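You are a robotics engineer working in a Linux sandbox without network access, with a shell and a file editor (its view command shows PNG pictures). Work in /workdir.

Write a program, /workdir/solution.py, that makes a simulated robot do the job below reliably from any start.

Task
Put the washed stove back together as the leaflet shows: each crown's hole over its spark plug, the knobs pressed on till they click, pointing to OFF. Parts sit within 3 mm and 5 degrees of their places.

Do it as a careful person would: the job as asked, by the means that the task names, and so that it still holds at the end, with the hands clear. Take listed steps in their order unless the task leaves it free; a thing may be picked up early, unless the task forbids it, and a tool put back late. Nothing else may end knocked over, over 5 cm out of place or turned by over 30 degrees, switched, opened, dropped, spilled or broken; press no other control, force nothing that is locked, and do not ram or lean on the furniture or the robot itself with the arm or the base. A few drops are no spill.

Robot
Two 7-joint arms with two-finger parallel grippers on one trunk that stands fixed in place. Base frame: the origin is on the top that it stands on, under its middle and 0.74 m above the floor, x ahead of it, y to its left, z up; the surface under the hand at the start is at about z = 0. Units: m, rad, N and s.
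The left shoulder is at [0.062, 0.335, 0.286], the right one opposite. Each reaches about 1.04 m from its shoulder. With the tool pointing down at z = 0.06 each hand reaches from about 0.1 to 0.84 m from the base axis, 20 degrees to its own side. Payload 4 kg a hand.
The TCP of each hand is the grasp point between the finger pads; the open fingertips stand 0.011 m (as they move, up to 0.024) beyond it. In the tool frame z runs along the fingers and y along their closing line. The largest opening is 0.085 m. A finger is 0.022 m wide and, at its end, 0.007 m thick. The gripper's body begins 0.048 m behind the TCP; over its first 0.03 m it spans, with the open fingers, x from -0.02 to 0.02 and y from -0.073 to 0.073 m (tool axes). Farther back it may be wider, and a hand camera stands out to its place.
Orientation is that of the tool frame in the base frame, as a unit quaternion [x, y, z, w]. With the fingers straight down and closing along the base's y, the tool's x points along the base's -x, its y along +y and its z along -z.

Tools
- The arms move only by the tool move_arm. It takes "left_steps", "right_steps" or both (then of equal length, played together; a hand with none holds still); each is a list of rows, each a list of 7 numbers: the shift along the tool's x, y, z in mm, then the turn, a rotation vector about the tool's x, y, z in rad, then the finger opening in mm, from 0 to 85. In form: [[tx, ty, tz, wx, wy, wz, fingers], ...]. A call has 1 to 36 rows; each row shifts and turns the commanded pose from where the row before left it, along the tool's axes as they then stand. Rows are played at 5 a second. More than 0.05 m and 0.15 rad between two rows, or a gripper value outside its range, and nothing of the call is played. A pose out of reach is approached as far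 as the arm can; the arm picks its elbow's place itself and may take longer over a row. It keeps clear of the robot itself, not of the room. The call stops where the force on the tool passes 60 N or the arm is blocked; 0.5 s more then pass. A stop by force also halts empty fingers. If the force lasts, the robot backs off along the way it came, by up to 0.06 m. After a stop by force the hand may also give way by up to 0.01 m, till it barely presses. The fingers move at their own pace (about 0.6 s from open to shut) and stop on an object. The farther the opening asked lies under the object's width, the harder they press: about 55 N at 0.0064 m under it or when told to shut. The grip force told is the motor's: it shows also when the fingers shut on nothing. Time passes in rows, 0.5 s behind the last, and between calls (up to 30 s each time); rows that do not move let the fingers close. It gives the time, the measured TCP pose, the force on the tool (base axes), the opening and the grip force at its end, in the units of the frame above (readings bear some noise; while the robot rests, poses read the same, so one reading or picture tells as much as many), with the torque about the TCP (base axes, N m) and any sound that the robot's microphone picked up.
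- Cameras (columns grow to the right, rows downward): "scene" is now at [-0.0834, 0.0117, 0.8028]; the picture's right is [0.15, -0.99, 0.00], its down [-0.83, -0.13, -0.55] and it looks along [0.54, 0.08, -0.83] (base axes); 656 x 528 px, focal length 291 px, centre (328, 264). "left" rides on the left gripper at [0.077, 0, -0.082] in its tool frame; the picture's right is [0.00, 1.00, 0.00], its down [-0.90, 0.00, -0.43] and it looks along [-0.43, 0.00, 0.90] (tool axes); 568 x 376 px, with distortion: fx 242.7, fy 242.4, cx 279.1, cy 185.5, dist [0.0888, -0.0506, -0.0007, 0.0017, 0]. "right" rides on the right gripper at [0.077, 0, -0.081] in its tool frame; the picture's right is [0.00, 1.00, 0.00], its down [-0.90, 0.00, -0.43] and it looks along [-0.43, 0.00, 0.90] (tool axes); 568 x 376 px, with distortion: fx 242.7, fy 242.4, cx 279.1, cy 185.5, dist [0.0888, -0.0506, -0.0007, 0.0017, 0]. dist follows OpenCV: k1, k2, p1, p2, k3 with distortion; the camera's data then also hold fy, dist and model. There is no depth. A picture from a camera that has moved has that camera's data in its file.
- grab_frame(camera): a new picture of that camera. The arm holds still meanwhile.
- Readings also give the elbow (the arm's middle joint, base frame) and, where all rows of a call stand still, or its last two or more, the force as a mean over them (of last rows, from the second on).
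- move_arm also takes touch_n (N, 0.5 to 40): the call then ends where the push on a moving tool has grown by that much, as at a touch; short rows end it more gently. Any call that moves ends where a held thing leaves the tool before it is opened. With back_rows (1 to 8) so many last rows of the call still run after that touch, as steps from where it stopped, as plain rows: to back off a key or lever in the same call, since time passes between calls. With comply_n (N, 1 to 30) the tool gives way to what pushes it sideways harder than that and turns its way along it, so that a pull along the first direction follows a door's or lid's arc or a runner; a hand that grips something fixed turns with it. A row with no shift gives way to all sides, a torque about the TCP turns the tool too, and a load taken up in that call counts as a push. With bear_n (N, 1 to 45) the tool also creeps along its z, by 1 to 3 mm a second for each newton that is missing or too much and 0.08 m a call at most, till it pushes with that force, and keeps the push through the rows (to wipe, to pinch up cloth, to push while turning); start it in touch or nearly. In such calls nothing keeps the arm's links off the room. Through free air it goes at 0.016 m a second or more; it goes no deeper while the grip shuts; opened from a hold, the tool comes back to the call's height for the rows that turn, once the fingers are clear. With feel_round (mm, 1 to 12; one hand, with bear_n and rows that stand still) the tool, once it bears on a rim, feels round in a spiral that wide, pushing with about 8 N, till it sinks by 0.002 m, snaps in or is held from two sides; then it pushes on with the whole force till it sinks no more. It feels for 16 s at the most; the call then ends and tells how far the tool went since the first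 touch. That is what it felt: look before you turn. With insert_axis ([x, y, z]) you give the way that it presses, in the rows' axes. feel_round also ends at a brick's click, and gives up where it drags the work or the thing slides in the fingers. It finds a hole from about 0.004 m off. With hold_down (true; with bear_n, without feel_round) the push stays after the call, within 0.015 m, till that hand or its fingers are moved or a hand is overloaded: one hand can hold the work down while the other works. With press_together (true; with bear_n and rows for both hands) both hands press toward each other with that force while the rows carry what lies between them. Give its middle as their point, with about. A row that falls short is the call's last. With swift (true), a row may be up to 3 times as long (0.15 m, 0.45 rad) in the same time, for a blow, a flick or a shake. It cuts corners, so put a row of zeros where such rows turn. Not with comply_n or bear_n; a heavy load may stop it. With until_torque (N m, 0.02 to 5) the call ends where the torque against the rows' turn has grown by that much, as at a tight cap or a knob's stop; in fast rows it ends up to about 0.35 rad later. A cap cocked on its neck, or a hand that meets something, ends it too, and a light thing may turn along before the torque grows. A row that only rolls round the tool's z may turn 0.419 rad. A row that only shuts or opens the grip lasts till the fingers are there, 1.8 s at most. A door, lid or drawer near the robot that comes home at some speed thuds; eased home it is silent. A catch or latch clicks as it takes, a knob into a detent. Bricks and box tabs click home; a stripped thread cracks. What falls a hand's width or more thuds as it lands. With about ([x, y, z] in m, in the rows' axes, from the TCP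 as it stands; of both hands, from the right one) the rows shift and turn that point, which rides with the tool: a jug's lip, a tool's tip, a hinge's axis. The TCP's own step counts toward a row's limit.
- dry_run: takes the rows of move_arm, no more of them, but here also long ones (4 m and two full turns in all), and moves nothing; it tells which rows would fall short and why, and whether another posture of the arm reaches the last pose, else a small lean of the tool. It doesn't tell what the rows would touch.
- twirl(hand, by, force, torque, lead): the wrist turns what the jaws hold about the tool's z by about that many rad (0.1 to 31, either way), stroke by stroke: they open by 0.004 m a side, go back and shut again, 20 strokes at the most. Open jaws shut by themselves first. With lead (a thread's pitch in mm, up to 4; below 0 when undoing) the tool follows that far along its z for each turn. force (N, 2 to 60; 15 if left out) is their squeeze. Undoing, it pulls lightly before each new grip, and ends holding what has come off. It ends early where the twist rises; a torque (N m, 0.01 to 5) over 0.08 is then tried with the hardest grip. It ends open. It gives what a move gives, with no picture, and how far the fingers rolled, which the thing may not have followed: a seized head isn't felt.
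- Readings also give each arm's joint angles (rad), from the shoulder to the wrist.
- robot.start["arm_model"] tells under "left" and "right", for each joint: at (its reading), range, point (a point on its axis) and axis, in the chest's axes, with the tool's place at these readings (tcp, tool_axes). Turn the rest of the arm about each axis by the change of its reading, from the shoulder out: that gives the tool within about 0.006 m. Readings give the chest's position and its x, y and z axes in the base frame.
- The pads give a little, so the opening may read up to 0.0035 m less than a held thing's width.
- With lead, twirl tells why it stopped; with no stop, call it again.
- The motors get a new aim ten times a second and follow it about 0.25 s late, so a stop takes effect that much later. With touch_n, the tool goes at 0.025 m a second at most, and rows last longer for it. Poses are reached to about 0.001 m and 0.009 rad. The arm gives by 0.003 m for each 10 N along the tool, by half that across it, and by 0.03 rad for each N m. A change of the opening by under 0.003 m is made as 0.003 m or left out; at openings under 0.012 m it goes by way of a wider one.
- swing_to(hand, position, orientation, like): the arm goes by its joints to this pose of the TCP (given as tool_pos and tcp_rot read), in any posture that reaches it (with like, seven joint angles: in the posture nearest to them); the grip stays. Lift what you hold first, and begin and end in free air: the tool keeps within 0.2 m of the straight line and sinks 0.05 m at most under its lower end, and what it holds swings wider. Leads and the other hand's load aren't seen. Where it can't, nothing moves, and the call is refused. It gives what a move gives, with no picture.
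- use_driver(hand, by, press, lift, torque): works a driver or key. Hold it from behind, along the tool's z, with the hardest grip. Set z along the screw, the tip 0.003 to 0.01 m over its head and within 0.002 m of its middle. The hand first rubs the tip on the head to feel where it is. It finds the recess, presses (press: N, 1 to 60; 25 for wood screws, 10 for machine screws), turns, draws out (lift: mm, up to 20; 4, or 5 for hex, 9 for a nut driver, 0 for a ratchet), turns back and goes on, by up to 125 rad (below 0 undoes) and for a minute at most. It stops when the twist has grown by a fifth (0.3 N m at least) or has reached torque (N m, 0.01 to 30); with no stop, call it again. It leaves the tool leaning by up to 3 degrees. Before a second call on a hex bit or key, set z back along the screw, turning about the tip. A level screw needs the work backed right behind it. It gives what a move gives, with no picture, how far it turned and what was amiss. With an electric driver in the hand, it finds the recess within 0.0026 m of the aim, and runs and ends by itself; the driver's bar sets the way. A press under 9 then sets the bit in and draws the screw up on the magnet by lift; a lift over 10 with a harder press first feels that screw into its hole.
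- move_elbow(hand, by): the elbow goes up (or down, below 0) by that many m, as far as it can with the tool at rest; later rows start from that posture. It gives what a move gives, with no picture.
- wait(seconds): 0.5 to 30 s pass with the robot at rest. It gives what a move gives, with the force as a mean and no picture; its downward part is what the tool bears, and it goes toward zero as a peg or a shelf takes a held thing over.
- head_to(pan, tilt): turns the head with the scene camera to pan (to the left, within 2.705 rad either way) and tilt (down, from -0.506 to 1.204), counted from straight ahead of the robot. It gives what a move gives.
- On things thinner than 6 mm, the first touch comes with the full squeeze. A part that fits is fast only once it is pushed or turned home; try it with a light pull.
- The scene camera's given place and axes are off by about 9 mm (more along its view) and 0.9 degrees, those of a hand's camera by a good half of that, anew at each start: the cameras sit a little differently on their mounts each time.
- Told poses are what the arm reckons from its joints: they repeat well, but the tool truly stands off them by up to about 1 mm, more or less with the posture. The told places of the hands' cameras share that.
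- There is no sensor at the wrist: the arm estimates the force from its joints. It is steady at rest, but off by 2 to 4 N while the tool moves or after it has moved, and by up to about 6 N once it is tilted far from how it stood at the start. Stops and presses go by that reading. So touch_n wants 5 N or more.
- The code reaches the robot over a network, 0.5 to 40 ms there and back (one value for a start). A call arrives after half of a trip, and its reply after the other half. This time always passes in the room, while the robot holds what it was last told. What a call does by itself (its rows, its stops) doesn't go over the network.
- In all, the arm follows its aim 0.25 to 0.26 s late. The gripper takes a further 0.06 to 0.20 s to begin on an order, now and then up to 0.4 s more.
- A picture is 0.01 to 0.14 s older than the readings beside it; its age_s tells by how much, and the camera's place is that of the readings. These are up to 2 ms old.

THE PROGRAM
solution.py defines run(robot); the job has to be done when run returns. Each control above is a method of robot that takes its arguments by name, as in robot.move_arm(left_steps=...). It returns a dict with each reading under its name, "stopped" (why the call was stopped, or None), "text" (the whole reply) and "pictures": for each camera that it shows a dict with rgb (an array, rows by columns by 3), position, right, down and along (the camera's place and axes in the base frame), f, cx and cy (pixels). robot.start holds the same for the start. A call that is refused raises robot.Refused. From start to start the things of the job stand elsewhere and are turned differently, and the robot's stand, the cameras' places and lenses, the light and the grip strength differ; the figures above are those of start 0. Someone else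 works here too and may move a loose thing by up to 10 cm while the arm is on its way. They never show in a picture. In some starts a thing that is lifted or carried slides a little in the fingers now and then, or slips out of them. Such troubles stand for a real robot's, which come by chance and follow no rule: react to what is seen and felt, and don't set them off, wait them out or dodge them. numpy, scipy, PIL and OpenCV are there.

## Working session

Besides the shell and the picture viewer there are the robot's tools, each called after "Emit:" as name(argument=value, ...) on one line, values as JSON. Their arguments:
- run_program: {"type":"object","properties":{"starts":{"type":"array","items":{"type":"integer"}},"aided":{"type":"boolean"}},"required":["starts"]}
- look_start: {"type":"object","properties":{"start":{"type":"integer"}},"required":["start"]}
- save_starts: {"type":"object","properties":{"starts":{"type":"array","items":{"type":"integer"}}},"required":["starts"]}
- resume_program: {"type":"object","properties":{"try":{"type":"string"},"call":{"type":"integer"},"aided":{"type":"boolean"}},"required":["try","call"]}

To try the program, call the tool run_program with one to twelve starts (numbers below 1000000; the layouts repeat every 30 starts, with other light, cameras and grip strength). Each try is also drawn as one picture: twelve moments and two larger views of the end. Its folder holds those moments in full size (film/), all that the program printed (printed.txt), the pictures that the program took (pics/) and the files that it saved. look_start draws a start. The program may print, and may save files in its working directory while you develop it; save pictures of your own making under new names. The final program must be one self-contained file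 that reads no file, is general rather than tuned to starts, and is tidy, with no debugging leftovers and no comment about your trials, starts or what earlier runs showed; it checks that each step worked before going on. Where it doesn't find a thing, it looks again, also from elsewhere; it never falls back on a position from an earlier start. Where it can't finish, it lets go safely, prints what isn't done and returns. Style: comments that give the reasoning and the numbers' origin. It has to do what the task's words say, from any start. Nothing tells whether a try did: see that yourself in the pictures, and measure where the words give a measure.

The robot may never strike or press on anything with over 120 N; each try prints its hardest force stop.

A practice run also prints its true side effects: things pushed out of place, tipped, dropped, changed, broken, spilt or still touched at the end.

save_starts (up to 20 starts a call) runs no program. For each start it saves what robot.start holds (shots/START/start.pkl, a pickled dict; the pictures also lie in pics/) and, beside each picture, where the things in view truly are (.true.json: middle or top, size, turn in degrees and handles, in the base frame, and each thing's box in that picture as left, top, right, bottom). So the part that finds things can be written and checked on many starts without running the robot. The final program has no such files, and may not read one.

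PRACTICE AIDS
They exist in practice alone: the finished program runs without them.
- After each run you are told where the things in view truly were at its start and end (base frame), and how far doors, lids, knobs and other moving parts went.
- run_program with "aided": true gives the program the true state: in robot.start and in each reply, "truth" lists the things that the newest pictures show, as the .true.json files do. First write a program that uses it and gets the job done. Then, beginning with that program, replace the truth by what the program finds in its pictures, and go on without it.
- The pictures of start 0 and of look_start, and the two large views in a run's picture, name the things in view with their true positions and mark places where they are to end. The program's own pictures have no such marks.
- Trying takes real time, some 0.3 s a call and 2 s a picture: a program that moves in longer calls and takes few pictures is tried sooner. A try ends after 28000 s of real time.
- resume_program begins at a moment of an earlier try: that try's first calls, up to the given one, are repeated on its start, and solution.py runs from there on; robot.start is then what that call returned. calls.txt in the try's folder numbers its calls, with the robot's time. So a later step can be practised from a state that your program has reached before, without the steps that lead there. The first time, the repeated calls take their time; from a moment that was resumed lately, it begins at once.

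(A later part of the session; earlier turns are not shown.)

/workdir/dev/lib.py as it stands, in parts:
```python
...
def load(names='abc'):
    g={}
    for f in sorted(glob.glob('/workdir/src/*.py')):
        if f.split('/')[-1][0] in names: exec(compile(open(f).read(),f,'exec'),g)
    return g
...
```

```bash
cd /workdir; python3 - <<'E'
import pickle,numpy as np
np.set_printoptions(suppress=True,linewidth=200)
for s in range(40):
    d=pickle.load(open(f'/workdir/shots/{s}/start.pkl','rb'))
    print(s,*[(np.array(d[h+'_tool_pos'])*1000).round().astype(int).tolist()+np.degrees(d[h+'_joint angles']).round().astype(int).tolist()+[int(d[h+'_elbow'][2]*1000)] for h in('left','right')], np.round(d['chest position'],3), np.round(d['chest axes'][0],3))
E
cat runs/006_start0/printed.txt | cut -c1-260 | head -90
```

```text
0 [367, 84, 340, 23, 12, -20, 87, 4, 81, 137, 697] [414, -201, 366, -31, 21, -73, 85, 21, 89, 138, 680] [ 0.    -0.     0.286] [1. 0. 0.]
1 [429, 167, 358, -13, 19, -52, 82, 15, 86, 142, 685] [483, -250, 277, -33, 39, -78, 89, 38, 83, 134, 618] [ 0.    -0.     0.286] [1. 0. 0.]
2 [388, 247, 331, -13, 6, -30, 97, 3, 78, 163, 704] [439, -139, 336, -1, 20, -39, 82, 12, 83, 142, 684] [ 0.    -0.     0.286] [1. 0. 0.]
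3 [366, 85, 366, 25, 12, -17, 83, 3, 86, 138, 698] [481, -253, 307, -31, 30, -67, 85, 28, 83, 143, 651] [0.    0.    0.286] [1. 0. 0.]
4 [364, 96, 358, 21, 11, -21, 86, 4, 84, 138, 699] [455, -297, 313, -45, 36, -86, 90, 36, 88, 139, 630] [-0.     0.     0.286] [1. 0. 0.]
5 [452, 82, 334, 19, 23, -21, 75, 8, 84, 141, 674] [471, -272, 270, -38, 38, -80, 92, 38, 82, 135, 619] [ 0.    -0.     0.286] [1. 0. 0.]
6 [451, 86, 286, 16, 24, -25, 82, 10, 76, 139, 671] [498, -360, 308, 37, 26, 63, 86, -24, 83, -153, 661] [-0.    -0.     0.286] [1. 0. 0.]
7 [448, 104, 274, 9, 24, -31, 86, 13, 73, 138, 672] [456, -296, 330, -45, 32, -83, 87, 32, 89, 142, 644] [-0.    -0.     0.286] [1. 0. 0.]
8 [437, 144, 312, -1, 20, -38, 86, 12, 78, 142, 683] [408, -212, 343, -36, 23, -78, 90, 22, 85, 137, 676] [-0.     0.     0.286] [1. 0. 0.]
9 [369, 72, 350, 28, 13, -15, 84, 3, 83, 137, 696] [441, -318, 335, -51, 32, -87, 89, 32, 89, 144, 644] [-0.     0.     0.286] [1. 0. 0.]
10 [402, 222, 306, -39, 29, -86, 97, 30, 82, 129, 656] [418, -192, 332, -17, 16, -50, 89, 12, 81, 146, 691] [ 0.    -0.     0.286] [1. 0. 0.]
11 [446, 110, 287, 6, 24, -36, 85, 14, 76, 138, 673] [485, -247, 301, -32, 35, -73, 85, 33, 85, 138, 634] [-0.     0.     0.286] [1. 0. 0.]
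12 [414, 200, 340, -16, 14, -45, 89, 10, 81, 149, 695] [411, -206, 357, -33, 22, -75, 87, 21, 87, 138, 678] [0.    0.    0.286] [1. 0. 0.]
13 [434, 152, 292, -3, 20, -40, 90, 13, 75, 142, 683] [446, -311, 302, -49, 37, -88, 93, 37, 86, 138, 627] [ 0.    -0.     0.286] [1. 0. 0.]
14 [447, 107, 271, 7, 24, -33, 87, 14, 73, 138, 671] [395, -235, 363, -45, 22, -85, 90, 21, 88, 140, 678] [-0.     0.     0.286] [1. 0. 0.]
15 [438, 142, 354, -1, 19, -39, 79, 12, 86, 142, 684] [403, -221, 378, -34, 15, -66, 85, 14, 89, 148, 694] [-0.    -0.     0.286] [1. 0. 0.]
16 [422, 184, 307, -15, 18, -49, 92, 14, 77, 144, 688] [498, -216, 285, -20, 31, -56, 83, 26, 79, 143, 649] [0.    0.    0.286] [1. 0. 0.]
17 [400, 226, 352, -39, 19, -76, 90, 19, 85, 142, 685] [423, -180, 375, -16, 17, -53, 81, 14, 89, 144, 689] [0.    0.    0.286] [1. 0. 0.]
18 [438, 141, 286, 1, 21, -36, 89, 12, 74, 142, 681] [414, -200, 353, -27, 18, -64, 87, 16, 85, 143, 686] [0.    0.    0.286] [1. 0. 0.]
19 [357, 119, 370, 15, 8, -24, 87, 3, 86, 141, 703] [432, -161, 286, -7, 20, -44, 92, 14, 74, 141, 682] [ 0.    -0.     0.286] [1. 0. 0.]
20 [463, 284, 353, -38, 25, -69, 82, 24, 88, 150, 668] [452, -82, 316, 19, 23, -21, 78, 8, 81, 141, 674] [-0.     0.     0.286] [1. 0. 0.]
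21 [428, 170, 298, -1, 16, -32, 92, 9, 74, 148, 691] [456, -296, 351, -43, 28, -78, 84, 28, 90, 147, 659] [0.    0.    0.286] [1. 0. 0.]
22 [368, 78, 324, 25, 13, -19, 89, 4, 78, 136, 696] [423, -341, 314, 119, -41, 77, 98, 40, 92, 136, 606] [ 0.    -0.     0.286] [1. 0. 0.]
23 [444, 120, 305, 3, 22, -38, 84, 14, 78, 139, 676] [415, -198, 354, -30, 22, -73, 86, 21, 87, 137, 677] [0.    0.    0.286] [1. 0. 0.]
24 [403, 222, 292, -9, 10, -31, 100, 6, 72, 156, 700] [414, -201, 334, -28, 19, -64, 90, 17, 82, 142, 685] [0.    0.    0.286] [1. 0. 0.]
25 [446, 111, 323, 9, 21, -30, 80, 11, 81, 141, 679] [422, -183, 344, -18, 18, -54, 86, 14, 83, 143, 688] [-0.     0.     0.286] [1. 0. 0.]
26 [438, 140, 328, 2, 19, -35, 83, 11, 81, 143, 685] [439, -321, 375, -51, 29, -86, 83, 29, 94, 148, 658] [ 0.    -0.     0.286] [1. 0. 0.]
27 [429, 167, 335, -4, 16, -38, 86, 10, 81, 146, 691] [438, -138, 350, 4, 18, -32, 80, 10, 85, 144, 687] [-0.    -0.     0.286] [1. 0. 0.]
28 [354, 126, 370, 12, 8, -27, 88, 3, 85, 142, 703] [415, -199, 345, -26, 18, -63, 88, 16, 83, 143, 687] [-0.     0.     0.286] [1. 0. 0.]
29 [459, 29, 374, 34, 27, -5, 60, 2, 94, 142, 662] [445, -313, 379, -48, 28, -82, 81, 27, 94, 149, 662] [-0.    -0.     0.286] [1. 0. 0.]
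30 [537, 86, 276, 12, 35, -28, 67, 16, 81, 142, 630] [403, -222, 350, -39, 22, -80, 90, 22, 86, 138, 677] [-0.    -0.     0.286] [1. 0. 0.]
31 [443, 127, 324, 1, 21, -39, 82, 14, 81, 139, 678] [467, -278, 360, -38, 29, -75, 80, 28, 92, 146, 657] [-0.     0.     0.286] [1. 0. 0.]
32 [388, 247, 319, -24, 8, -43, 98, 5, 76, 160, 704] [452, -89, 294, 12, 24, -30, 81, 12, 77, 138, 670] [ 0.    -0.     0.286] [1. 0. 0.]
33 [369, 75, 352, 24, 13, -19, 84, 4, 83, 136, 696] [478, -258, 313, -31, 29, -65, 85, 26, 83, 146, 658] [ 0.    -0.     0.286] [1. 0. 0.]
34 [361, 106, 371, 20, 10, -20, 85, 3, 86, 140, 701] [466, -279, 339, -39, 30, -76, 83, 29, 89, 144, 653] [-0.     0.     0.286] [1. 0. 0.]
35 [436, 146, 296, -3, 21, -40, 89, 14, 76, 141, 681] [458, -293, 332, -43, 31, -80, 86, 31, 88, 144, 650] [ 0.    -0.     0.286] [1. 0. 0.]
36 [432, 159, 344, -7, 18, -44, 83, 13, 84, 143, 687] [487, -242, 329, -28, 31, -67, 80, 28, 87, 143, 650] [-0.     0.     0.286] [1. 0. 0.]
37 [455, 67, 381, 28, 23, -8, 65, 3, 93, 144, 673] [466, -280, 310, -40, 32, -77, 88, 32, 85, 142, 645] [ 0.    -0.     0.286] [1. 0. 0.]
38 [434, 152, 295, -4, 20, -41, 89, 13, 75, 142, 683] [482, -252, 282, -34, 39, -78, 88, 38, 84, 134, 619] [0.    0.    0.286] [1. 0. 0.]
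39 [444, 119, 315, 3, 22, -38, 82, 14, 80, 138, 677] [458, -293, 347, -43, 29, -77, 84, 28, 89, 147, 657] [0.    0.    0.286] [1. 0. 0.]
          r t5.2 at [ 359.7 -360.1  248.8] yaw -180 err [-0.3 -0.1 -1.2] [ 0.2 -0.2 -0.2] F [1.4, 1.0, 0.6] w 0.0853 q [-0.7, 0.1, -0.6, 2.0, 0.0, 1.1, 0.0] 
===== large stove crown
          l t10.7 at [333.3 411.2 188.4] yaw 195 err [ 0.3  0.2 -1.6] [0.  0.  0.2] F [0.5, -0.7, -0.4] w 0.0452 q [-0.1, 0.1, 0.3, 2.2, -0.0, 0.9, 0.1] 
          l t12.0 at [332.7 410.6  99.5] yaw 195 err [-0.3 -0.4 -0.9] [0.2 0.  0.1] F [1.6, -0.3, 0.2] w 0.0452 q [-0.1, 0.3, 0.2, 2.3, -0.1, 0.5, 0.2] 
down      l t14.2 at [333.3 410.7  59.1] yaw 195 err [ 0.3 -0.3 -1.3] [0.2 0.  0.1] F [1.0, 0.0, 0.9] w 0.0452 q [-0.2, 0.4, 0.2, 2.4, -0.2, 0.3, 0.2] 
shut      l t15.7 at [333.3 410.7  59.3] yaw 195 err [ 0.3 -0.3 -1.1] [-0.3 -0.  -0.1] F [0.6, -1.0, 0.1] w 0.0265 q [-0.2, 0.4, 0.1, 2.4, -0.2, 0.3, 0.2] 
lift      l t17.1 at [333.8 411.   89.3] yaw 195 err [ 0.8  0.  -1.1] [-0.2 -0.1 -0.1] F [-0.2, -1.3, -1.8] w 0.0265 q [-0.1, 0.4, 0.2, 2.3, -0.2, 0.5, 0.2] 
          l t18.3 at [333.  410.6 188.8] yaw 195 err [ 0.  -0.4 -1.2] [-0.2  0.1 -0.1] F [0.1, -0.5, -1.4] w 0.0265 q [-0.0, 0.1, 0.3, 2.2, -0.0, 0.9, 0.1] 
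          l t20.2 at [393.9 212.1 189. ] yaw 165 err [-0.1 -0.7 -1. ] [-0.2  0.1 -0.1] F [1.0, 0.3, -2.4] w 0.0265 q [0.3, 0.3, 0.0, 2.0, -0.0, 0.9, -0.1] 
hover     l t21.2 at [393.7 212.4 167.9] yaw 165 err [-0.3 -0.4 -1. ] [-0.1  0.1 -0.1] F [0.0, 0.3, -1.9] w 0.0265 q [0.3, 0.3, 0.0, 2.0, -0.0, 0.8, -0.1] 
          l t22.6 at [394.2 212.4 141. ] yaw 165 err [ 0.2 -0.4 -0.9] [-0.1  0.1 -0.1] F [-0.4, 0.4, -1.0] w 0.0265 q [0.3, 0.3, 0.0, 2.1, -0.0, 0.7, -0.1] 
set       l t26.0 at [394.7 212.5 124.7] yaw 165 err [ 0.7 -0.3  4.8] [-0.2  0.1 -0.1] F [-1.2, 0.5, 2.2] w 0.0265 q [0.3, 0.4, 0.0, 2.1, -0.0, 0.7, -0.1] ["stopped in row 14 (left hand): the force on the tool changed by as much as was asked; the commanded pos
   above seat 0.8
open      l t27.3 at [394.7 212.5 124.6] yaw 165 err [ 0.   0.  -0.1] [ 0. -0. -0.] F [-0.7, 0.0, 1.6] w 0.0449 q [0.3, 0.4, 0.0, 2.1, -0.0, 0.7, -0.1] 
          l t28.7 at [394.1 212.5 174.4] yaw 165 err [-0.6  0.  -0.3] [ 0. -0. -0.] F [0.5, -0.4, -0.7] w 0.0449 q [0.3, 0.3, 0.0, 2.0, -0.0, 0.9, -0.1] 
          l t29.7 at [394.4 212.3 190. ] yaw 165 err [-0.3 -0.2  0. ] [ 0. -0. -0.] F [0.3, -0.9, -0.9] w 0.0449 q [0.3, 0.3, -0.0, 2.0, -0.0, 0.9, -0.1] 
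   TRUTH [  1.  132.2  27.5] -50.0 0 [0.073, 0.111]
          l t31.4 at [358.6 359.8 250.4] yaw 180 err [-1.4 -0.2  0.4] [-0.1 -0.5  0.1] F [1.6, 1.2, -1.3] w 0.0847 q [0.1, 0.0, 0.2, 2.0, -0.0, 1.1, 0.1] 
===== small stove crown
          r t33.1 at [ 341.7 -174.3  189. ] yaw -170 err [-0.3  0.7 -1. ] [ 0.1 -0.2  0.1] F [1.6, -1.4, -0.2] w 0.0612 q [-0.1, 0.3, -0.8, 2.1, 0.2, 0.9, -0.6] 
          r t34.4 at [ 342.2 -174.4   77.4] yaw -170 err [ 0.2  0.6 -0.6] [ 0.2 -0.1  0.1] F [1.1, 0.6, 2.0] w 0.0612 q [0.1, 0.5, -0.6, 2.2, 0.5, 0.5, -0.9] 
down      r t36.6 at [ 341.7 -174.3   37.1] yaw -170 err [-0.3  0.7 -0.9] [ 0.2 -0.2  0.1] F [1.4, 1.0, 1.2] w 0.0612 q [0.2, 0.6, -0.4, 2.3, 0.6, 0.4, -1.0] 
shut      r t38.1 at [ 342.4 -174.1   37.1] yaw -170 err [ 0.4  0.9 -0.9] [ 0.4 -0.2  0.1] F [0.8, 0.9, 0.9] w 0.0473 q [0.2, 0.6, -0.4, 2.3, 0.6, 0.4, -1.0] 
lift      r t39.5 at [ 342.3 -173.7   67.1] yaw -170 err [ 0.3  1.3 -0.9] [ 0.4 -0.2  0.1] F [1.4, -0.2, -1.0] w 0.0473 q [0.1, 0.5, -0.5, 2.2, 0.6, 0.5, -0.9] 
          r t40.9 at [ 341.8 -175.1  189.3] yaw -170 err [-0.2 -0.1 -0.7] [ 0.4 -0.2  0.1] F [1.4, 0.5, -1.4] w 0.0473 q [-0.2, 0.3, -0.8, 2.1, 0.2, 0.9, -0.6] 
          r t43.1 at [396.8  80.8 189.9] yaw -190 err [ 0.5 -0.  -0.1] [ 0.2 -0.2  0.2] F [0.7, -0.7, -0.4] w 0.0473 q [0.6, 0.7, -0.6, 1.4, 0.4, 1.2, -1.4] 
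hover     r t44.3 at [396.5  80.1 146.7] yaw -190 err [ 0.2 -0.7  0.2] [ 0.1 -0.2  0.2] F [0.8, 0.9, 1.6] w 0.0473 q [0.6, 0.7, -0.5, 1.4, 0.4, 1.1, -1.4] 
          r t45.7 at [397.   80.8 119.5] yaw -190 err [ 0.7 -0.   0. ] [ 0.1 -0.2  0.2] F [1.2, -0.7, 1.5] w 0.0473 q [0.6, 0.8, -0.5, 1.5, 0.4, 1.0, -1.4] 
set       r t49.5 at [397.4  81.7 102.3] yaw -190 err [1.1 0.9 4.8] [ 0.1 -0.2  0.2] F [1.6, -0.5, 2.2] w 0.0473 q [0.6, 0.8, -0.5, 1.5, 0.5, 1.0, -1.4] ["stopped in row 15 (right hand): the force on the tool changed by as much as was asked; the commanded pose
   above seat 0.8
open      r t50.7 at [397.4  81.7 102.2] yaw -190 err [ 0.   0.  -0.1] [ 0. -0. -0.] F [1.7, -0.2, 1.7] w 0.0609 q [0.6, 0.8, -0.5, 1.5, 0.5, 1.0, -1.4] 
          r t52.0 at [397.   80.9 152.2] yaw -190 err [-0.4 -0.8 -0.1] [ 0.1 -0.   0. ] F [0.7, 0.7, -0.1] w 0.0609 q [0.6, 0.7, -0.6, 1.4, 0.4, 1.1, -1.4] 
          r t53.0 at [396.3  80.6 190.4] yaw -190 err [-1.1 -1.1  0.4] [ 0.1 -0.   0. ] F [1.8, -0.3, 0.7] w 0.0609 q [0.6, 0.7, -0.6, 1.4, 0.4, 1.2, -1.3] 
   TRUTH [ 0.7  1.1 19.5] 39.0 0 [0.073, 0.095]
===== medium stove crown
          r t56.3 at [ 331.4 -295.9  189.5] yaw -219 err [-1.6  0.1 -0.5] [ 0.3  0.  -0. ] F [0.1, -0.2, 0.5] w 0.0687 q [-0.3, 0.1, -0.4, 2.2, 0.0, 0.9, -0.9] 
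          r t58.4 at [ 331.5 -297.    75.7] yaw -219 err [-1.5 -1.  -0.7] [ 0.3  0.  -0. ] F [1.0, -1.3, 1.0] w 0.0687 q [-0.1, 0.4, -0.3, 2.4, 0.3, 0.4, -1.1] 
down      r t60.6 at [ 330.8 -295.9   35.3] yaw -219 err [-2.2  0.1 -1.1] [ 0.3  0.1 -0. ] F [2.1, -0.7, 2.3] w 0.0687 q [-0.0, 0.5, -0.2, 2.4, 0.4, 0.2, -1.2] 
shut      r t62.5 at [ 331.3 -296.7   36.2] yaw -219 err [-1.7 -0.7 -0.2] [ 0.   0.  -0.4] F [2.1, 0.1, 0.1] w 0.0 q [-0.0, 0.5, -0.2, 2.4, 0.4, 0.2, -1.2] 
lift      r t63.9 at [ 331.2 -296.6   66.2] yaw -219 err [-1.8 -0.6 -0.2] [ 0.   0.  -0.4] F [1.0, 0.0, -0.5] w 0.0 q [-0.1, 0.4, -0.3, 2.4, 0.4, 0.4, -1.2] 
          r t65.3 at [ 331.2 -296.9  189.8] yaw -219 err [-1.8 -0.9 -0.2] [ 0.1 -0.1 -0.4] F [0.9, -0.5, -0.5] w 0.0 q [-0.3, 0.1, -0.5, 2.2, 0.1, 0.9, -0.9] 
          r t68.0 at [398.2 -40.6 189.8] yaw -141 err [-0.2 -0.5 -0.2] [-0.1  0.3 -0.4] F [0.5, -1.6, 1.1] w 0.0 q [0.2, 0.6, -0.8, 1.7, 0.4, 1.1, -0.4] 
hover     r t69.2 at [397.6 -41.2 144.8] yaw -141 err [-0.8 -1.1 -0.1] [-0.1  0.2 -0.5] F [0.9, -0.4, 0.5] w 0.0 q [0.2, 0.6, -0.7, 1.7, 0.5, 1.0, -0.5] 
          r t70.6 at [397.7 -40.8 117.8] yaw -141 err [-0.7 -0.7 -0.1] [-0.1  0.2 -0.5] F [1.1, -0.1, 1.4] w 0.0 q [0.2, 0.7, -0.7, 1.8, 0.5, 0.9, -0.5] 
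set       r t74.5 at [398.4 -39.7  99.2] yaw -141 err [-0.   0.4  3.3] [ 0.1  0.  -0.5] F [1.7, 0.5, 1.6] w 0.0 q [0.3, 0.7, -0.7, 1.8, 0.6, 0.9, -0.5] ["stopped in row 15 (right hand): the force on the tool changed by as much as was asked; the commanded pose 
   above seat -0.7
open      r t76.0 at [397.9 -41.1  98.7] yaw -141 err [-0.5 -1.4 -0.5] [-0.2  0.2  0. ] F [0.3, -0.5, -0.7] w 0.0697 q [0.3, 0.7, -0.7, 1.8, 0.6, 0.9, -0.5] 
          r t77.4 at [398.3 -40.8 149.8] yaw -141 err [-0.1 -1.1  0.6] [-0.1 -0.1 -0. ] F [0.2, -0.2, 0.0] w 0.0697 q [0.2, 0.6, -0.7, 1.7, 0.5, 1.0, -0.5] 
          r t78.5 at [398.2 -40.8 190.7] yaw -141 err [-0.2 -1.1  0.7] [-0.1 -0.1 -0. ] F [0.6, 0.1, 0.2] w 0.0697 q [0.2, 0.6, -0.8, 1.7, 0.4, 1.1, -0.4] 
   TRUTH [ -26.8 -315.4  -44.5] -100.0 0 [0.008, 0.032]
          r t81.0 at [ 360.2 -361.3  250.6] yaw -180 err [ 0.2 -1.3  0.6] [0.1 0.  0.1] F [0.7, 0.1, 0.2] w 0.0853 q [-0.6, 0.1, -0.6, 2.0, 0.0, 1.1, 0.1] 
===== stove ring
          l t83.3 at [288.1 502.8 189.7] yaw 180 err [ 0.1 -1.2 -0.3] [ 0.1 -0.2 -0.1] F [0.8, 2.5, -0.4] w 0.0303 q [-0.3, 0.1, 0.4, 2.2, -0.1, 0.9, 0.7] 
          l t84.7 at [288.6 502.7  79.7] yaw 180 err [ 0.6 -1.3 -0.1] [ 0.1 -0.3 -0.1] F [0.0, -0.9, -0.9] w 0.0303 q [-0.4, 0.4, 0.3, 2.3, -0.3, 0.4, 1.0] 
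down      l t86.8 at [288.4 502.   39.6] yaw 180 err [ 0.4 -2.  -0.2] [ 0.1 -0.3 -0.1] F [-0.5, 0.1, -0.4] w 0.0303 q [-0.5, 0.5, 0.2, 2.4, -0.4, 0.3, 1.0] 
shut      l t88.4 at [288.9 502.4  39.8] yaw 180 err [ 0.9 -1.6  0. ] [-0.  -0.3 -0.1] F [-0.7, 0.0, 2.1] w 0.0211 q [-0.5, 0.5, 0.2, 2.4, -0.4, 0.3, 1.0] 
lift      l t90.7 at [288.2 503.1  69.2] yaw 180 err [ 0.2 -0.9 -0.6] [-0.1 -0.3  0. ] F [0.8, -0.6, -3.5] w 0.0211 q [-0.4, 0.4, 0.3, 2.4, -0.3, 0.4, 1.0] 
          l t92.1 at [286.9 502.9 190.1] yaw 180 err [-1.1 -1.1  0.1] [-0.2 -0.3 -0.1] F [0.5, -0.9, -3.2] w 0.0211 q [-0.3, 0.1, 0.4, 2.2, -0.1, 0.9, 0.7] 
          l t93.5 at [346.9 316.2 190.3] yaw 180 err [-47.1 146.4   0.3] [ 0.3 -0.2 -0.1] F [0.7, 1.0, -0.5] w 0.0 q [0.2, 0.1, 0.1, 2.2, -0.0, 0.9, -0.0] ['heard: thud', 'stopped in row 6 (left hand): the held thing left the tool; the commanded pose is now th
hover     l t95.1 at [393.4 169.2 162.4] yaw 180 err [-0.6 -0.6  0.1] [ 0.   0.1 -0.1] F [-0.6, -1.8, -1.1] w 0.0 q [0.4, 0.3, -0.0, 2.0, 0.0, 0.8, -0.5] 
          l t96.5 at [393.9 169.6 135.6] yaw 180 err [-0.1 -0.2  0.3] [-0.1  0.  -0.1] F [0.4, -0.1, 0.0] w 0.0 q [0.4, 0.4, -0.0, 2.0, 0.0, 0.7, -0.5] 
set       l t100.6 at [394.3 168.  116.9] yaw 180 err [ 0.3 -1.8  7.6] [-0.2  0.  -0.1] F [0.8, -2.3, 2.4] w 0.0 q [0.4, 0.4, -0.0, 2.0, 0.0, 0.7, -0.5] ["stopped in row 18 (left hand): the force on the tool changed by as much as was asked; the commanded pose 
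   above seat -0.4
open      l t101.9 at [394.6 169.6 118. ] yaw 180 err [0.3 1.6 1.1] [ 0.1 -0.1  0. ] F [0.5, -1.0, 4.3] w 0.0303 q [0.4, 0.4, -0.0, 2.0, 0.0, 0.7, -0.5] 
          l t103.3 at [394.  169.7 167. ] yaw 180 err [-0.3  1.7  0.1] [-0.  -0.1 -0. ] F [0.4, -1.4, -0.1] w 0.0299 q [0.4, 0.3, -0.0, 2.0, 0.0, 0.8, -0.5] 
          l t104.2 at [394.4 169.3 189.8] yaw 180 err [ 0.1  1.3 -0.2] [ 0. -0.  0.] F [1.0, 0.1, -1.9] w 0.0299 q [0.4, 0.3, -0.0, 1.9, 0.0, 0.9, -0.4] 
   TRUTH [-32.7 380.8 -52.5] -107.0 0 [0.008, 0.016]
===== centre stove cap
          l t107.0 at [511.7 380.5 190.1] yaw 180 err [-0.3  0.5  0.1] [ 0.1 -0.2  0.2] F [1.0, -1.1, -1.5] w 0.0469 q [-0.1, 0.5, 0.1, 1.7, -0.0, 1.0, 0.2] 
          l t109.0 at [512.2 382.   77. ] yaw 180 err [0.2 2.  0.1] [ 0.1 -0.2  0.2] F [0.8, -0.8, -0.2] w 0.0469 q [-0.1, 0.6, 0.1, 1.8, -0.1, 0.7, 0.2] 
down      l t111.2 at [511.4 381.9  37.3] yaw 180 err [-0.6  1.9  0.4] [ 0.1 -0.1  0.2] F [0.3, 1.1, 0.1] w 0.0469 q [-0.1, 0.7, 0.1, 1.8, -0.1, 0.6, 0.2] 
shut      l t112.8 at [511.3 381.9  37.3] yaw 180 err [-0.7  1.9  0.4] [ 0.1 -0.1  0.2] F [0.2, 1.1, 0.2] w 0.0326 q [-0.1, 0.7, 0.1, 1.8, -0.1, 0.6, 0.2] 
lift      l t114.1 at [512.2 381.7  68.1] yaw 180 err [0.2 1.7 1.2] [ 0.1 -0.2  0.2] F [1.1, 0.2, -2.1] w 0.0326 q [-0.1, 0.6, 0.1, 1.8, -0.1, 0.7, 0.2] 
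          l t116.2 at [511.9 381.6 190.1] yaw 180 err [-0.1  1.6  0.1] [-0.  -0.1  0.2] F [1.3, 0.3, -1.0] w 0.0326 q [-0.1, 0.5, 0.1, 1.7, -0.0, 1.0, 0.2] 
          l t118.3 at [393.  213.8 189. ] yaw 180 err [-1.  1. -1.] [-0.  -0.1  0.2] F [1.7, -0.1, -0.2] w 0.0326 q [0.3, 0.3, -0.0, 2.0, 0.0, 0.9, -0.3] 
hover     l t119.3 at [393.6 213.7 174.5] yaw 180 err [-0.4  0.9 -0.9] [-0.  -0.1  0.2] F [1.3, 0.5, -0.2] w 0.0326 q [0.3, 0.3, -0.0, 2.0, 0.0, 0.9, -0.3] 
          l t121.4 at [394.3 213.8 148.6] yaw 180 err [0.3 1.  0.2] [-0.  -0.1  0.2] F [0.8, -0.9, -0.6] w 0.0326 q [0.3, 0.3, -0.0, 2.0, 0.0, 0.8, -0.3] 
set       l t125.3 at [393.5 213.6 131.1] yaw 180 err [-0.5  0.8  8.7] [-0.  -0.1  0.3] F [0.4, -1.0, 0.5] w 0.0326 q [0.3, 0.4, -0.0, 2.1, 0.0, 0.7, -0.3] ["stopped in row 16 (left hand): the force on the tool changed by as much as was asked; the commanded po
   above seat 0.7
open      l t126.4 at [393.5 213.6 131.1] yaw 180 err [0. 0. 0.] [ 0. -0.  0.] F [0.6, -0.9, 0.2] w 0.0469 q [0.3, 0.4, -0.0, 2.1, 0.0, 0.7, -0.3] 
          l t127.8 at [393.8 213.7 181.2] yaw 180 err [0.3 0.1 0.1] [ 0.  -0.  -0.1] F [0.2, 0.1, -2.0] w 0.0469 q [0.3, 0.3, -0.0, 2.0, 0.0, 0.9, -0.3] 
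          l t128.8 at [393.6 213.5 190. ] yaw 180 err [ 0.1 -0.1  0. ] [ 0.  -0.  -0.1] F [0.9, -0.5, -1.4] w 0.0469 q [0.3, 0.3, -0.0, 2.0, 0.0, 0.9, -0.3] 
   TRUTH [  0.  133.2  47.5] -95.0 0 [0.109, 0.115]
          l t130.5 at [360.3 359.8 249.9] yaw 180 err [ 0.3 -0.2 -0.1] [ 0.1  0.2 -0.5] F [0.0, -0.5, -0.3] w 0.0853 q [0.0, 0.1, 0.1, 2.0, -0.0, 1.1, 0.1] 
===== small stove cap
          r t132.2 at [ 266.2 -196.6  190.3] yaw -180 err [-0.8 -1.6  0.3] [0.  0.  0.1] F [1.3, -1.1, 1.2] w 0.0683 q [-0.2, 0.1, -0.8, 2.2, 0.1, 0.9, -0.6] 
          r t133.6 at [ 266.9 -196.1   73.6] yaw -180 err [-0.1 -1.1 -0.1] [-0.   0.1  0.1] F [0.8, 0.1, 2.0] w 0.0683 q [0.2, 0.4, -0.5, 2.4, 0.6, 0.4, -1.2] 
down      r t135.8 at [ 267.1 -196.6   34.3] yaw -180 err [ 0.1 -1.6  0.6] [0.  0.  0.1] F [1.2, 0.4, 1.2] w 0.0683 q [0.3, 0.5, -0.3, 2.5, 0.8, 0.2, -1.4] 
shut      r t137.3 at [ 266.9 -196.9   34.1] yaw -180 err [-0.1 -1.9  0.4] [0.  0.  0.1] F [1.4, 0.3, 1.4] w 0.0537 q [0.3, 0.5, -0.3, 2.5, 0.8, 0.2, -1.4] 
lift      r t138.9 at [ 266.7 -196.8   64.3] yaw -180 err [-0.3 -1.8  0.6] [0.  0.  0.1] F [0.5, -0.2, -0.8] w 0.0537 q [0.2, 0.4, -0.5, 2.5, 0.6, 0.4, -1.2] 
```

```bash
cd /workdir; cat > solution.py <<'E'
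import numpy as np, time
from scipy.spatial.transform import Rotation as Rot
def brief(r):
    return {k:v for k,v in r.items() if k not in('pictures','truth','arm_model') and not k.startswith(('left_','right_','chest','head'))}
def q(r,h): return np.degrees(r[h+'_joint angles']).round().tolist(), r[h+'_tool_pos'], r[h+'_elbow']
def run(robot):
    print('wall',time.time())
    for rows in ([[0,0,-50,0,0,0,85]], [[0,0,-50,0,0,0,85],[-900,0,0,0,0,0,85],[900,0,0,0,0,0,85]], [[0,0,0,0,0,3.0,85],[0,0,0,0,0,3.0,85]],[[0,0,0,0,0,-3.0,85],[0,0,0,0,0,-3.0,85]],[[0,0,200,0,0,0,85],[300,0,0,0,0,0,85]]):
        t=time.time(); r=robot.dry_run(right_steps=rows); print(rows,time.time()-t,list(r.keys()),brief(r))
    for h,s in(('left',1),('right',-1)):
        p=np.array([0.062,s*0.335,0.32])+0.36*np.array([np.cos(0.5),s*np.sin(0.5),0])
        R=Rot.from_rotvec([0,0,np.pi+s*0.5]).as_matrix()@np.diag([-1,1,-1.])
        try:
            t=time.time(); r=robot.swing_to(hand=h,position=p.tolist(),orientation=Rot.from_matrix(R).as_quat().tolist(),like=[-0.5,0.1,0,1.7,0,1.3,0])
            print(h,time.time()-t,r['t'],r['stopped'],q(r,h),r['text'][-300:])
        except robot.Refused as e: print(h,'refused',e)
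    r=robot.move_elbow(hand='right',by=0.2); print(r['t'],q(r,'right'),r['text'][-300:])
    r=robot.grab_frame(camera='left'); print(brief(r),{k:v for k,v in r['pictures']['left'].items() if k!='rgb'})
    t=time.time(); robot.wait(seconds=10); print('wait',time.time()-t)
    print('wall',time.time())
E
```

```text
(no output)
```

Emit:
run_program(starts=[6,22,17], aided=true)

```text
start 6: the program ran to its end; ended at 28 s after 10 calls; force stops 0; side effects: none; picture: runs/007_start6/film.png
truly, at the start (base frame, m): table stove middle [0.356, 0.088, 0.045], turned -93.0 degrees; stove ring middle [0.269, 0.519, 0.019], turned -82.0 degrees; large stove crown middle [0.342, 0.396, 0.027], turned -7.0 degrees; centre stove cap middle [0.523, 0.403, 0.018], turned -82.0 degrees; large trivet middle [0.525, 0.574, 0.035], turned -103.0 degrees; small stove crown middle [0.365, -0.19, 0.019], turned -110.0 degrees; small stove cap middle [0.275, -0.19, 0.018], turned -90.0 degrees; small trivet middle [0.485, -0.2, 0.037], turned -105.0 degrees; medium stove crown middle [0.365, -0.275, 0.02], turned 60.0 degrees; medium stove cap middle [0.275, -0.28, 0.018], turned -90.0 degrees; medium trivet middle [0.496, -0.374, 0.037], turned 179.0 degrees; stove knob middle [0.227, 0.365, 0.022], turned -116.0 degrees; stove knob middle [0.376, -0.407, 0.018], turned -132.0 degrees; stove knob middle [0.235, -0.383, 0.022], turned 3.0 degrees; stove leaflet middle [0.64, 0.09, 0.133], turned -90.0 degrees; teal trivet board middle [0.385, -0.27, 0.009], turned -90.0 degrees
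truly, at the end (base frame, m): table stove middle [0.356, 0.088, 0.045], turned -93.0 degrees; stove ring middle [0.269, 0.519, 0.019], turned -82.0 degrees; large stove crown middle [0.342, 0.396, 0.027], turned -7.0 degrees; centre stove cap middle [0.523, 0.403, 0.018], turned -82.0 degrees; large trivet middle [0.525, 0.574, 0.035], turned -103.0 degrees; small stove crown middle [0.365, -0.19, 0.019], turned -110.0 degrees; small stove cap middle [0.275, -0.19, 0.018], turned -90.0 degrees; small trivet middle [0.485, -0.2, 0.037], turned -105.0 degrees; medium stove crown middle [0.365, -0.275, 0.02], turned 60.0 degrees; medium stove cap middle [0.275, -0.28, 0.018], turned -90.0 degrees; medium trivet middle [0.496, -0.374, 0.037], turned 179.0 degrees; stove knob middle [0.227, 0.365, 0.022], turned -116.0 degrees; stove knob middle [0.376, -0.407, 0.018], turned -132.0 degrees; stove knob middle [0.235, -0.383, 0.022], turned 3.0 degrees; teal burner board middle [0.377, 0.468, 0.009], turned -82.0 degrees; yellow t-shirt middle [0.174, -0.6, 0.022], its own corners (two of the hem, then the upper outer ends) [[0.224, -0.576, 0.003], [0.169, -0.606, 0.002], [0.141, -0.538, 0.001], [0.217, -0.715, 0.001]], the middle of its top edge [0.128, -0.635, 0.002], 22% lying open
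077598571777 ['stopped', 'text', 'every row is in reach', 'truth', 'pictures'] {'stopped': None, 'text': 'every row is in reach', 'every row is in reach': ''}
[[0, 0, 200, 0, 0, 0, 85], [300, 0, 0, 0, 0, 0, 85]] 0.44051098823547363 ['stopped', 'text', 'right hand would fall short', 'truth', 'pictures'] {'stopped': None, 'text': 'right hand would fall short: row 2 (row 2: joint 4 at its end (1 is at the shoulder); short by 0.068 m and 0.0 rad; no clear posture reaches the last pose from here; it does with the tool turned by [0.0, 0.262, 0.0] rad about the base axes)', 'right hand would fall short': 'row 2 (row 2: joint 4 at its end (1 is at the shoulder); short by 0.068 m and 0.0 rad; no clear posture reaches the last pose from here; it does with the tool turned by [0.0, 0.262, 0.0] rad about the base axes)'}
left 11.04935336112976 7.9 None ([-26.0, 8.0, 4.0, 96.0, -1.0, 77.0, 1.0], [0.378, 0.5077, 0.3199], [0.1111, 0.36, 0.702]) 1, 0.0]
right_gripper_width: 0.0851
right_finger_force: 0.0
right_joint angles: [0.642, 0.459, 1.108, 1.496, -0.412, 1.44, -2.662]
right_elbow: [0.219, -0.2222, 0.6611]
chest position: [-0.0, -0.0, 0.2857]
chest axes: [[1.0, 0.0, 0.0], [0.0, 1.0, 0.0], [0.0, 0.0, 1.0]]
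head pan, tilt: [0.161, 1.012]
right 10.546120166778564 16.3 None ([-27.0, 8.0, 3.0, 96.0, -0.0, 77.0, 1.0], [0.3778, -0.5078, 0.3201], [0.1103, -0.361, 0.703])  -0.05]
right_gripper_width: 0.0851
right_finger_force: 0.0
right_joint angles: [-0.463, 0.138, 0.056, 1.669, -0.005, 1.337, 0.019]
right_elbow: [0.1103, -0.361, 0.703]
chest position: [-0.0, -0.0, 0.2857]
chest axes: [[1.0, 0.0, 0.0], [0.0, 1.0, 0.0], [0.0, 0.0, 1.0]]
head pan, tilt: [0.161, 1.012]
17.2 ([-27.0, 8.0, 3.0, 96.0, -0.0, 77.0, 1.0], [0.3779, -0.5078, 0.3199], [0.1103, -0.361, 0.703]) _joint angles: [-0.463, 0.138, 0.056, 1.669, -0.005, 1.337, 0.019]
right_elbow: [0.1103, -0.361, 0.703]
right hand out of reach, approached as far as the arm can: row 1
chest position: [-0.0, -0.0, 0.2857]
chest axes: [[1.0, 0.0, 0.0], [0.0, 1.0, 0.0], [0.0, 0.0, 1.0]]
head pan, tilt: [0.161, 1.012]
{'stopped': None, 'text': 'taken', 'taken': ''} {'position': array([0.4461, 0.5444, 0.4009]), 'right': array([ 0.48  , -0.8773, -0.0014]), 'down': array([-0.7911, -0.4336,  0.4315]), 'along': array([-0.3793, -0.2061, -0.9021]), 'f': 242.7, 'cx': 279.1, 'cy': 185.5, 'fy': 242.4, 'dist': array([ 0.0888, -0.0506, -0.0007,  0.0017,  0.    ]), 'model': 'radial', 'age_s': 0.043}
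wait 13.888367176055908
wall 1798438004.6733675

start 22: the program ran to its end; ended at 27 s after 10 calls; force stops 0; side effects: none; picture: runs/007_start22/film.png
truly, at the start (base frame, m): table stove middle [0.284, 0.085, 0.045], turned -89.0 degrees; stove ring middle [0.185, 0.516, 0.019], turned -90.0 degrees; large stove crown middle [0.24, 0.384, 0.027], turned -15.0 degrees; centre stove cap middle [0.42, 0.365, 0.018], turned -90.0 degrees; large trivet middle [0.462, 0.527, 0.035], turned -15.0 degrees; small stove crown middle [0.263, -0.178, 0.019], turned 32.0 degrees; small stove cap middle [0.175, -0.19, 0.018], turned -90.0 degrees; small trivet middle [0.385, -0.2, 0.037], turned -105.0 degrees; medium stove crown middle [0.265, -0.275, 0.02], turned 60.0 degrees; medium stove cap middle [0.175, -0.28, 0.018], turned -90.0 degrees; medium trivet middle [0.442, -0.383, 0.034], turned 75.0 degrees; stove knob middle [0.145, 0.375, 0.022], turned -65.0 degrees; stove knob middle [0.266, -0.406, 0.019], turned -10.0 degrees; stove leaflet middle [0.54, 0.09, 0.133], turned -90.0 degrees; teal trivet board middle [0.285, -0.27, 0.009], turned -90.0 degrees
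truly, at the end (base frame, m): table stove middle [0.284, 0.085, 0.045], turned -89.0 degrees; stove ring middle [0.185, 0.516, 0.019], turned -90.0 degrees; large stove crown middle [0.24, 0.384, 0.027], turned -15.0 degrees; centre stove cap middle [0.42, 0.365, 0.018], turned -90.0 degrees; large trivet middle [0.462, 0.527, 0.035], turned -15.0 degrees; small stove crown middle [0.263, -0.178, 0.019], turned 32.0 degrees; small stove cap middle [0.175, -0.19, 0.018], turned -90.0 degrees; small trivet middle [0.385, -0.2, 0.037], turned -105.0 degrees; medium stove crown middle [0.265, -0.275, 0.02], turned 60.0 degrees; medium stove cap middle [0.175, -0.28, 0.018], turned -90.0 degrees; medium trivet middle [0.442, -0.383, 0.034], turned 75.0 degrees; stove knob middle [0.145, 0.375, 0.022], turned -65.0 degrees; stove knob middle [0.266, -0.406, 0.019], turned -10.0 degrees; stove knob middle [0.126, -0.405, 0.019], turned 139.0 degrees; teal burner board middle [0.285, 0.45, 0.009], turned -90.0 degrees; teal trivet board middle [0.285, -0.27, 0.009], turned -90.0 degrees
 at its end (1 is at the shoulder); short by 0.001 m and 1.885 rad; another posture of the arm reaches the last pose)', 'right hand would fall short': 'row 1, 2 (row 1: joint 6, 7 at its end (1 is at the shoulder); short by 0.001 m and 1.885 rad; another posture of the arm reaches the last pose)'}
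[[0, 0, 200, 0, 0, 0, 85], [300, 0, 0, 0, 0, 0, 85]] 0.2534329891204834 ['stopped', 'text', 'right hand would fall short', 'truth', 'pictures'] {'stopped': None, 'text': 'right hand would fall short: row 2 (row 2: joint 4 at its end (1 is at the shoulder); short by 0.148 m and 0.0 rad; no clear posture reaches the last pose from here)', 'right hand would fall short': 'row 2 (row 2: joint 4 at its end (1 is at the shoulder); short by 0.148 m and 0.0 rad; no clear posture reaches the last pose from here)'}
left 11.523190021514893 7.7 None ([-26.0, 8.0, 4.0, 96.0, -1.0, 76.0, 1.0], [0.3775, 0.5076, 0.3201], [0.1092, 0.36, 0.703]) 3, -0.01]
right_gripper_width: 0.0851
right_finger_force: 0.1
right_joint angles: [2.077, -0.721, 1.342, 1.712, 0.7, 1.613, 2.37]
right_elbow: [0.2009, -0.564, 0.606]
chest position: [0.0001, -0.0, 0.2857]
chest axes: [[1.0, 0.0, 0.0], [0.0, 1.0, 0.0], [0.0, 0.0, 1.0]]
head pan, tilt: [0.079, 1.169]
right 12.683695554733276 15.2 None ([-27.0, 8.0, 3.0, 95.0, -0.0, 77.0, 1.0], [0.3781, -0.5082, 0.3202], [0.1099, -0.362, 0.7019]) 0.29]
right_gripper_width: 0.0851
right_finger_force: 0.0
right_joint angles: [-0.473, 0.141, 0.047, 1.663, -0.005, 1.34, 0.017]
right_elbow: [0.1099, -0.362, 0.7019]
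chest position: [0.0001, -0.0, 0.2857]
chest axes: [[1.0, 0.0, 0.0], [0.0, 1.0, 0.0], [0.0, 0.0, 1.0]]
head pan, tilt: [0.079, 1.169]
16.0 ([-27.0, 8.0, 3.0, 95.0, -0.0, 77.0, 1.0], [0.3779, -0.5079, 0.32], [0.1099, -0.362, 0.7019]) oint angles: [-0.471, 0.14, 0.047, 1.665, -0.003, 1.339, 0.017]
right_elbow: [0.1099, -0.362, 0.7019]
right hand out of reach, approached as far as the arm can: row 1
chest position: [0.0001, -0.0, 0.2857]
chest axes: [[1.0, 0.0, 0.0], [0.0, 1.0, 0.0], [0.0, 0.0, 1.0]]
head pan, tilt: [0.079, 1.169]
{'stopped': None, 'text': 'taken', 'taken': ''} {'position': array([0.4451, 0.5456, 0.4009]), 'right': array([ 4.779e-01, -8.784e-01, -1.000e-04]), 'down': array([-0.7926, -0.4313,  0.4311]), 'along': array([-0.3786, -0.2059, -0.9023]), 'f': 242.7, 'cx': 279.1, 'cy': 185.5, 'fy': 242.4, 'dist': array([ 0.0888, -0.0506, -0.0007,  0.0017,  0.    ]), 'model': 'radial', 'age_s': 0.097}
wait 16.713152408599854
wall 1798438007.5768003

start 17: the program ran to its end; ended at 27 s after 10 calls; force stops 0; side effects: none; picture: runs/007_start17/film.png
truly, at the start (base frame, m): table stove middle [0.275, 0.14, 0.045], turned -90.0 degrees; stove ring middle [0.191, 0.579, 0.019], turned -92.0 degrees; large stove crown middle [0.242, 0.445, 0.027], turned -17.0 degrees; centre stove cap middle [0.421, 0.421, 0.018], turned -92.0 degrees; large trivet middle [0.469, 0.575, 0.035], turned -131.0 degrees; small stove crown middle [0.245, -0.11, 0.019], turned 23.0 degrees; small stove cap middle [0.175, -0.14, 0.018], turned -90.0 degrees; small trivet middle [0.417, -0.15, 0.037], turned 166.0 degrees; medium stove crown middle [0.265, -0.225, 0.02], turned 60.0 degrees; medium stove cap middle [0.175, -0.23, 0.018], turned -90.0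 degrees; medium trivet middle [0.414, -0.347, 0.035], turned 7.0 degrees; stove knob middle [0.0, 0.43, 0.014], turned -142.0 degrees; stove knob middle [0.255, -0.31, 0.022], turned -125.0 degrees; stove knob middle [0.147, -0.344, 0.022], turned -85.0 degrees; stove leaflet middle [0.533, 0.151, 0.133], turned -91.0 degrees; teal trivet board middle [0.285, -0.22, 0.009], turned -90.0 degrees
truly, at the end (base frame, m): table stove middle [0.275, 0.14, 0.045], turned -90.0 degrees; stove ring middle [0.191, 0.579, 0.019], turned -92.0 degrees; large stove crown middle [0.242, 0.445, 0.027], turned -17.0 degrees; centre stove cap middle [0.421, 0.421, 0.018], turned -92.0 degrees; large trivet middle [0.469, 0.575, 0.035], turned -131.0 degrees; small stove crown middle [0.245, -0.11, 0.019], turned 23.0 degrees; small stove cap middle [0.175, -0.14, 0.018], turned -90.0 degrees; small trivet middle [0.417, -0.15, 0.037], turned 166.0 degrees; medium stove crown middle [0.265, -0.225, 0.02], turned 60.0 degrees; medium stove cap middle [0.175, -0.23, 0.018], turned -90.0 degrees; medium trivet middle [0.414, -0.347, 0.035], turned 7.0 degrees; stove knob middle [0.0, 0.43, 0.014], turned -142.0 degrees; stove knob middle [0.255, -0.31, 0.022], turned -125.0 degrees; stove knob middle [0.147, -0.344, 0.022], turned -85.0 degrees; teal burner board middle [0.289, 0.51, 0.009], turned -92.0 degrees; yellow t-shirt middle [0.073, -0.55, 0.022], its own corners (two of the hem, then the upper outer ends) [[0.124, -0.527, 0.003], [0.069, -0.556, 0.002], [0.041, -0.488, 0.001], [0.117, -0.665, 0.001]], the middle of its top edge [0.028, -0.585, 0.002], 22% lying open
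ext': 'every row is in reach', 'every row is in reach': ''}
[[0, 0, 0, 0, 0, -3.0, 85], [0, 0, 0, 0, 0, -3.0, 85]] 0.4099392890930176 ['stopped', 'text', 'right hand would fall short', 'truth', 'pictures'] {'stopped': None, 'text': 'right hand would fall short: row 1, 2 (row 1: joint 6, 7 at its end (1 is at the shoulder); short by 0.002 m and 1.693 rad; another posture of the arm reaches the last pose)', 'right hand would fall short': 'row 1, 2 (row 1: joint 6, 7 at its end (1 is at the shoulder); short by 0.002 m and 1.693 rad; another posture of the arm reaches the last pose)'}
[[0, 0, 200, 0, 0, 0, 85], [300, 0, 0, 0, 0, 0, 85]] 0.07755160331726074 ['stopped', 'text', 'every row is in reach', 'truth', 'pictures'] {'stopped': None, 'text': 'every row is in reach', 'every row is in reach': ''}
left 13.01387882232666 7.8 None ([-31.0, 8.0, -1.0, 96.0, 0.0, 76.0, 1.0], [0.3776, 0.5073, 0.3195], [0.1069, 0.364, 0.7031]) .01]
right_gripper_width: 0.0851
right_finger_force: 0.1
right_joint angles: [-0.281, 0.302, -0.93, 1.407, 0.239, 1.552, 2.51]
right_elbow: [0.173, -0.3708, 0.6891]
chest position: [0.0001, 0.0001, 0.2858]
chest axes: [[1.0, 0.0, 0.0], [0.0, 1.0, 0.0], [0.0, 0.0, 1.0]]
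head pan, tilt: [0.206, 1.028]
right 12.51982593536377 15.7 None ([-29.0, 8.0, 1.0, 95.0, -0.0, 77.0, 1.0], [0.3777, -0.5073, 0.3199], [0.1092, -0.364, 0.7021]) 07]
right_gripper_width: 0.0851
right_finger_force: 0.1
right_joint angles: [-0.506, 0.141, 0.009, 1.663, -0.003, 1.34, 0.016]
right_elbow: [0.1092, -0.364, 0.7021]
chest position: [0.0001, 0.0001, 0.2858]
chest axes: [[1.0, 0.0, 0.0], [0.0, 1.0, 0.0], [0.0, 0.0, 1.0]]
head pan, tilt: [0.206, 1.028]
16.5 ([-29.0, 8.0, 1.0, 95.0, -0.0, 77.0, 1.0], [0.3778, -0.5074, 0.3199], [0.1092, -0.364, 0.7021]) nt angles: [-0.506, 0.141, 0.009, 1.663, -0.003, 1.34, 0.017]
right_elbow: [0.1092, -0.364, 0.7021]
right hand out of reach, approached as far as the arm can: row 1
chest position: [0.0001, 0.0001, 0.2858]
chest axes: [[1.0, 0.0, 0.0], [0.0, 1.0, 0.0], [0.0, 0.0, 1.0]]
head pan, tilt: [0.206, 1.028]
{'stopped': None, 'text': 'taken', 'taken': ''} {'position': array([0.4449, 0.5435, 0.401 ]), 'right': array([ 4.796e-01, -8.775e-01,  3.000e-04]), 'down': array([-0.7931, -0.4335,  0.4281]), 'along': array([-0.3755, -0.2055, -0.9038]), 'f': 242.7, 'cx': 279.1, 'cy': 185.5, 'fy': 242.4, 'dist': array([ 0.0888, -0.0506, -0.0007,  0.0017,  0.    ]), 'model': 'radial', 'age_s': 0.034}
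wait 17.300405263900757
wall 1798438010.9915223
```

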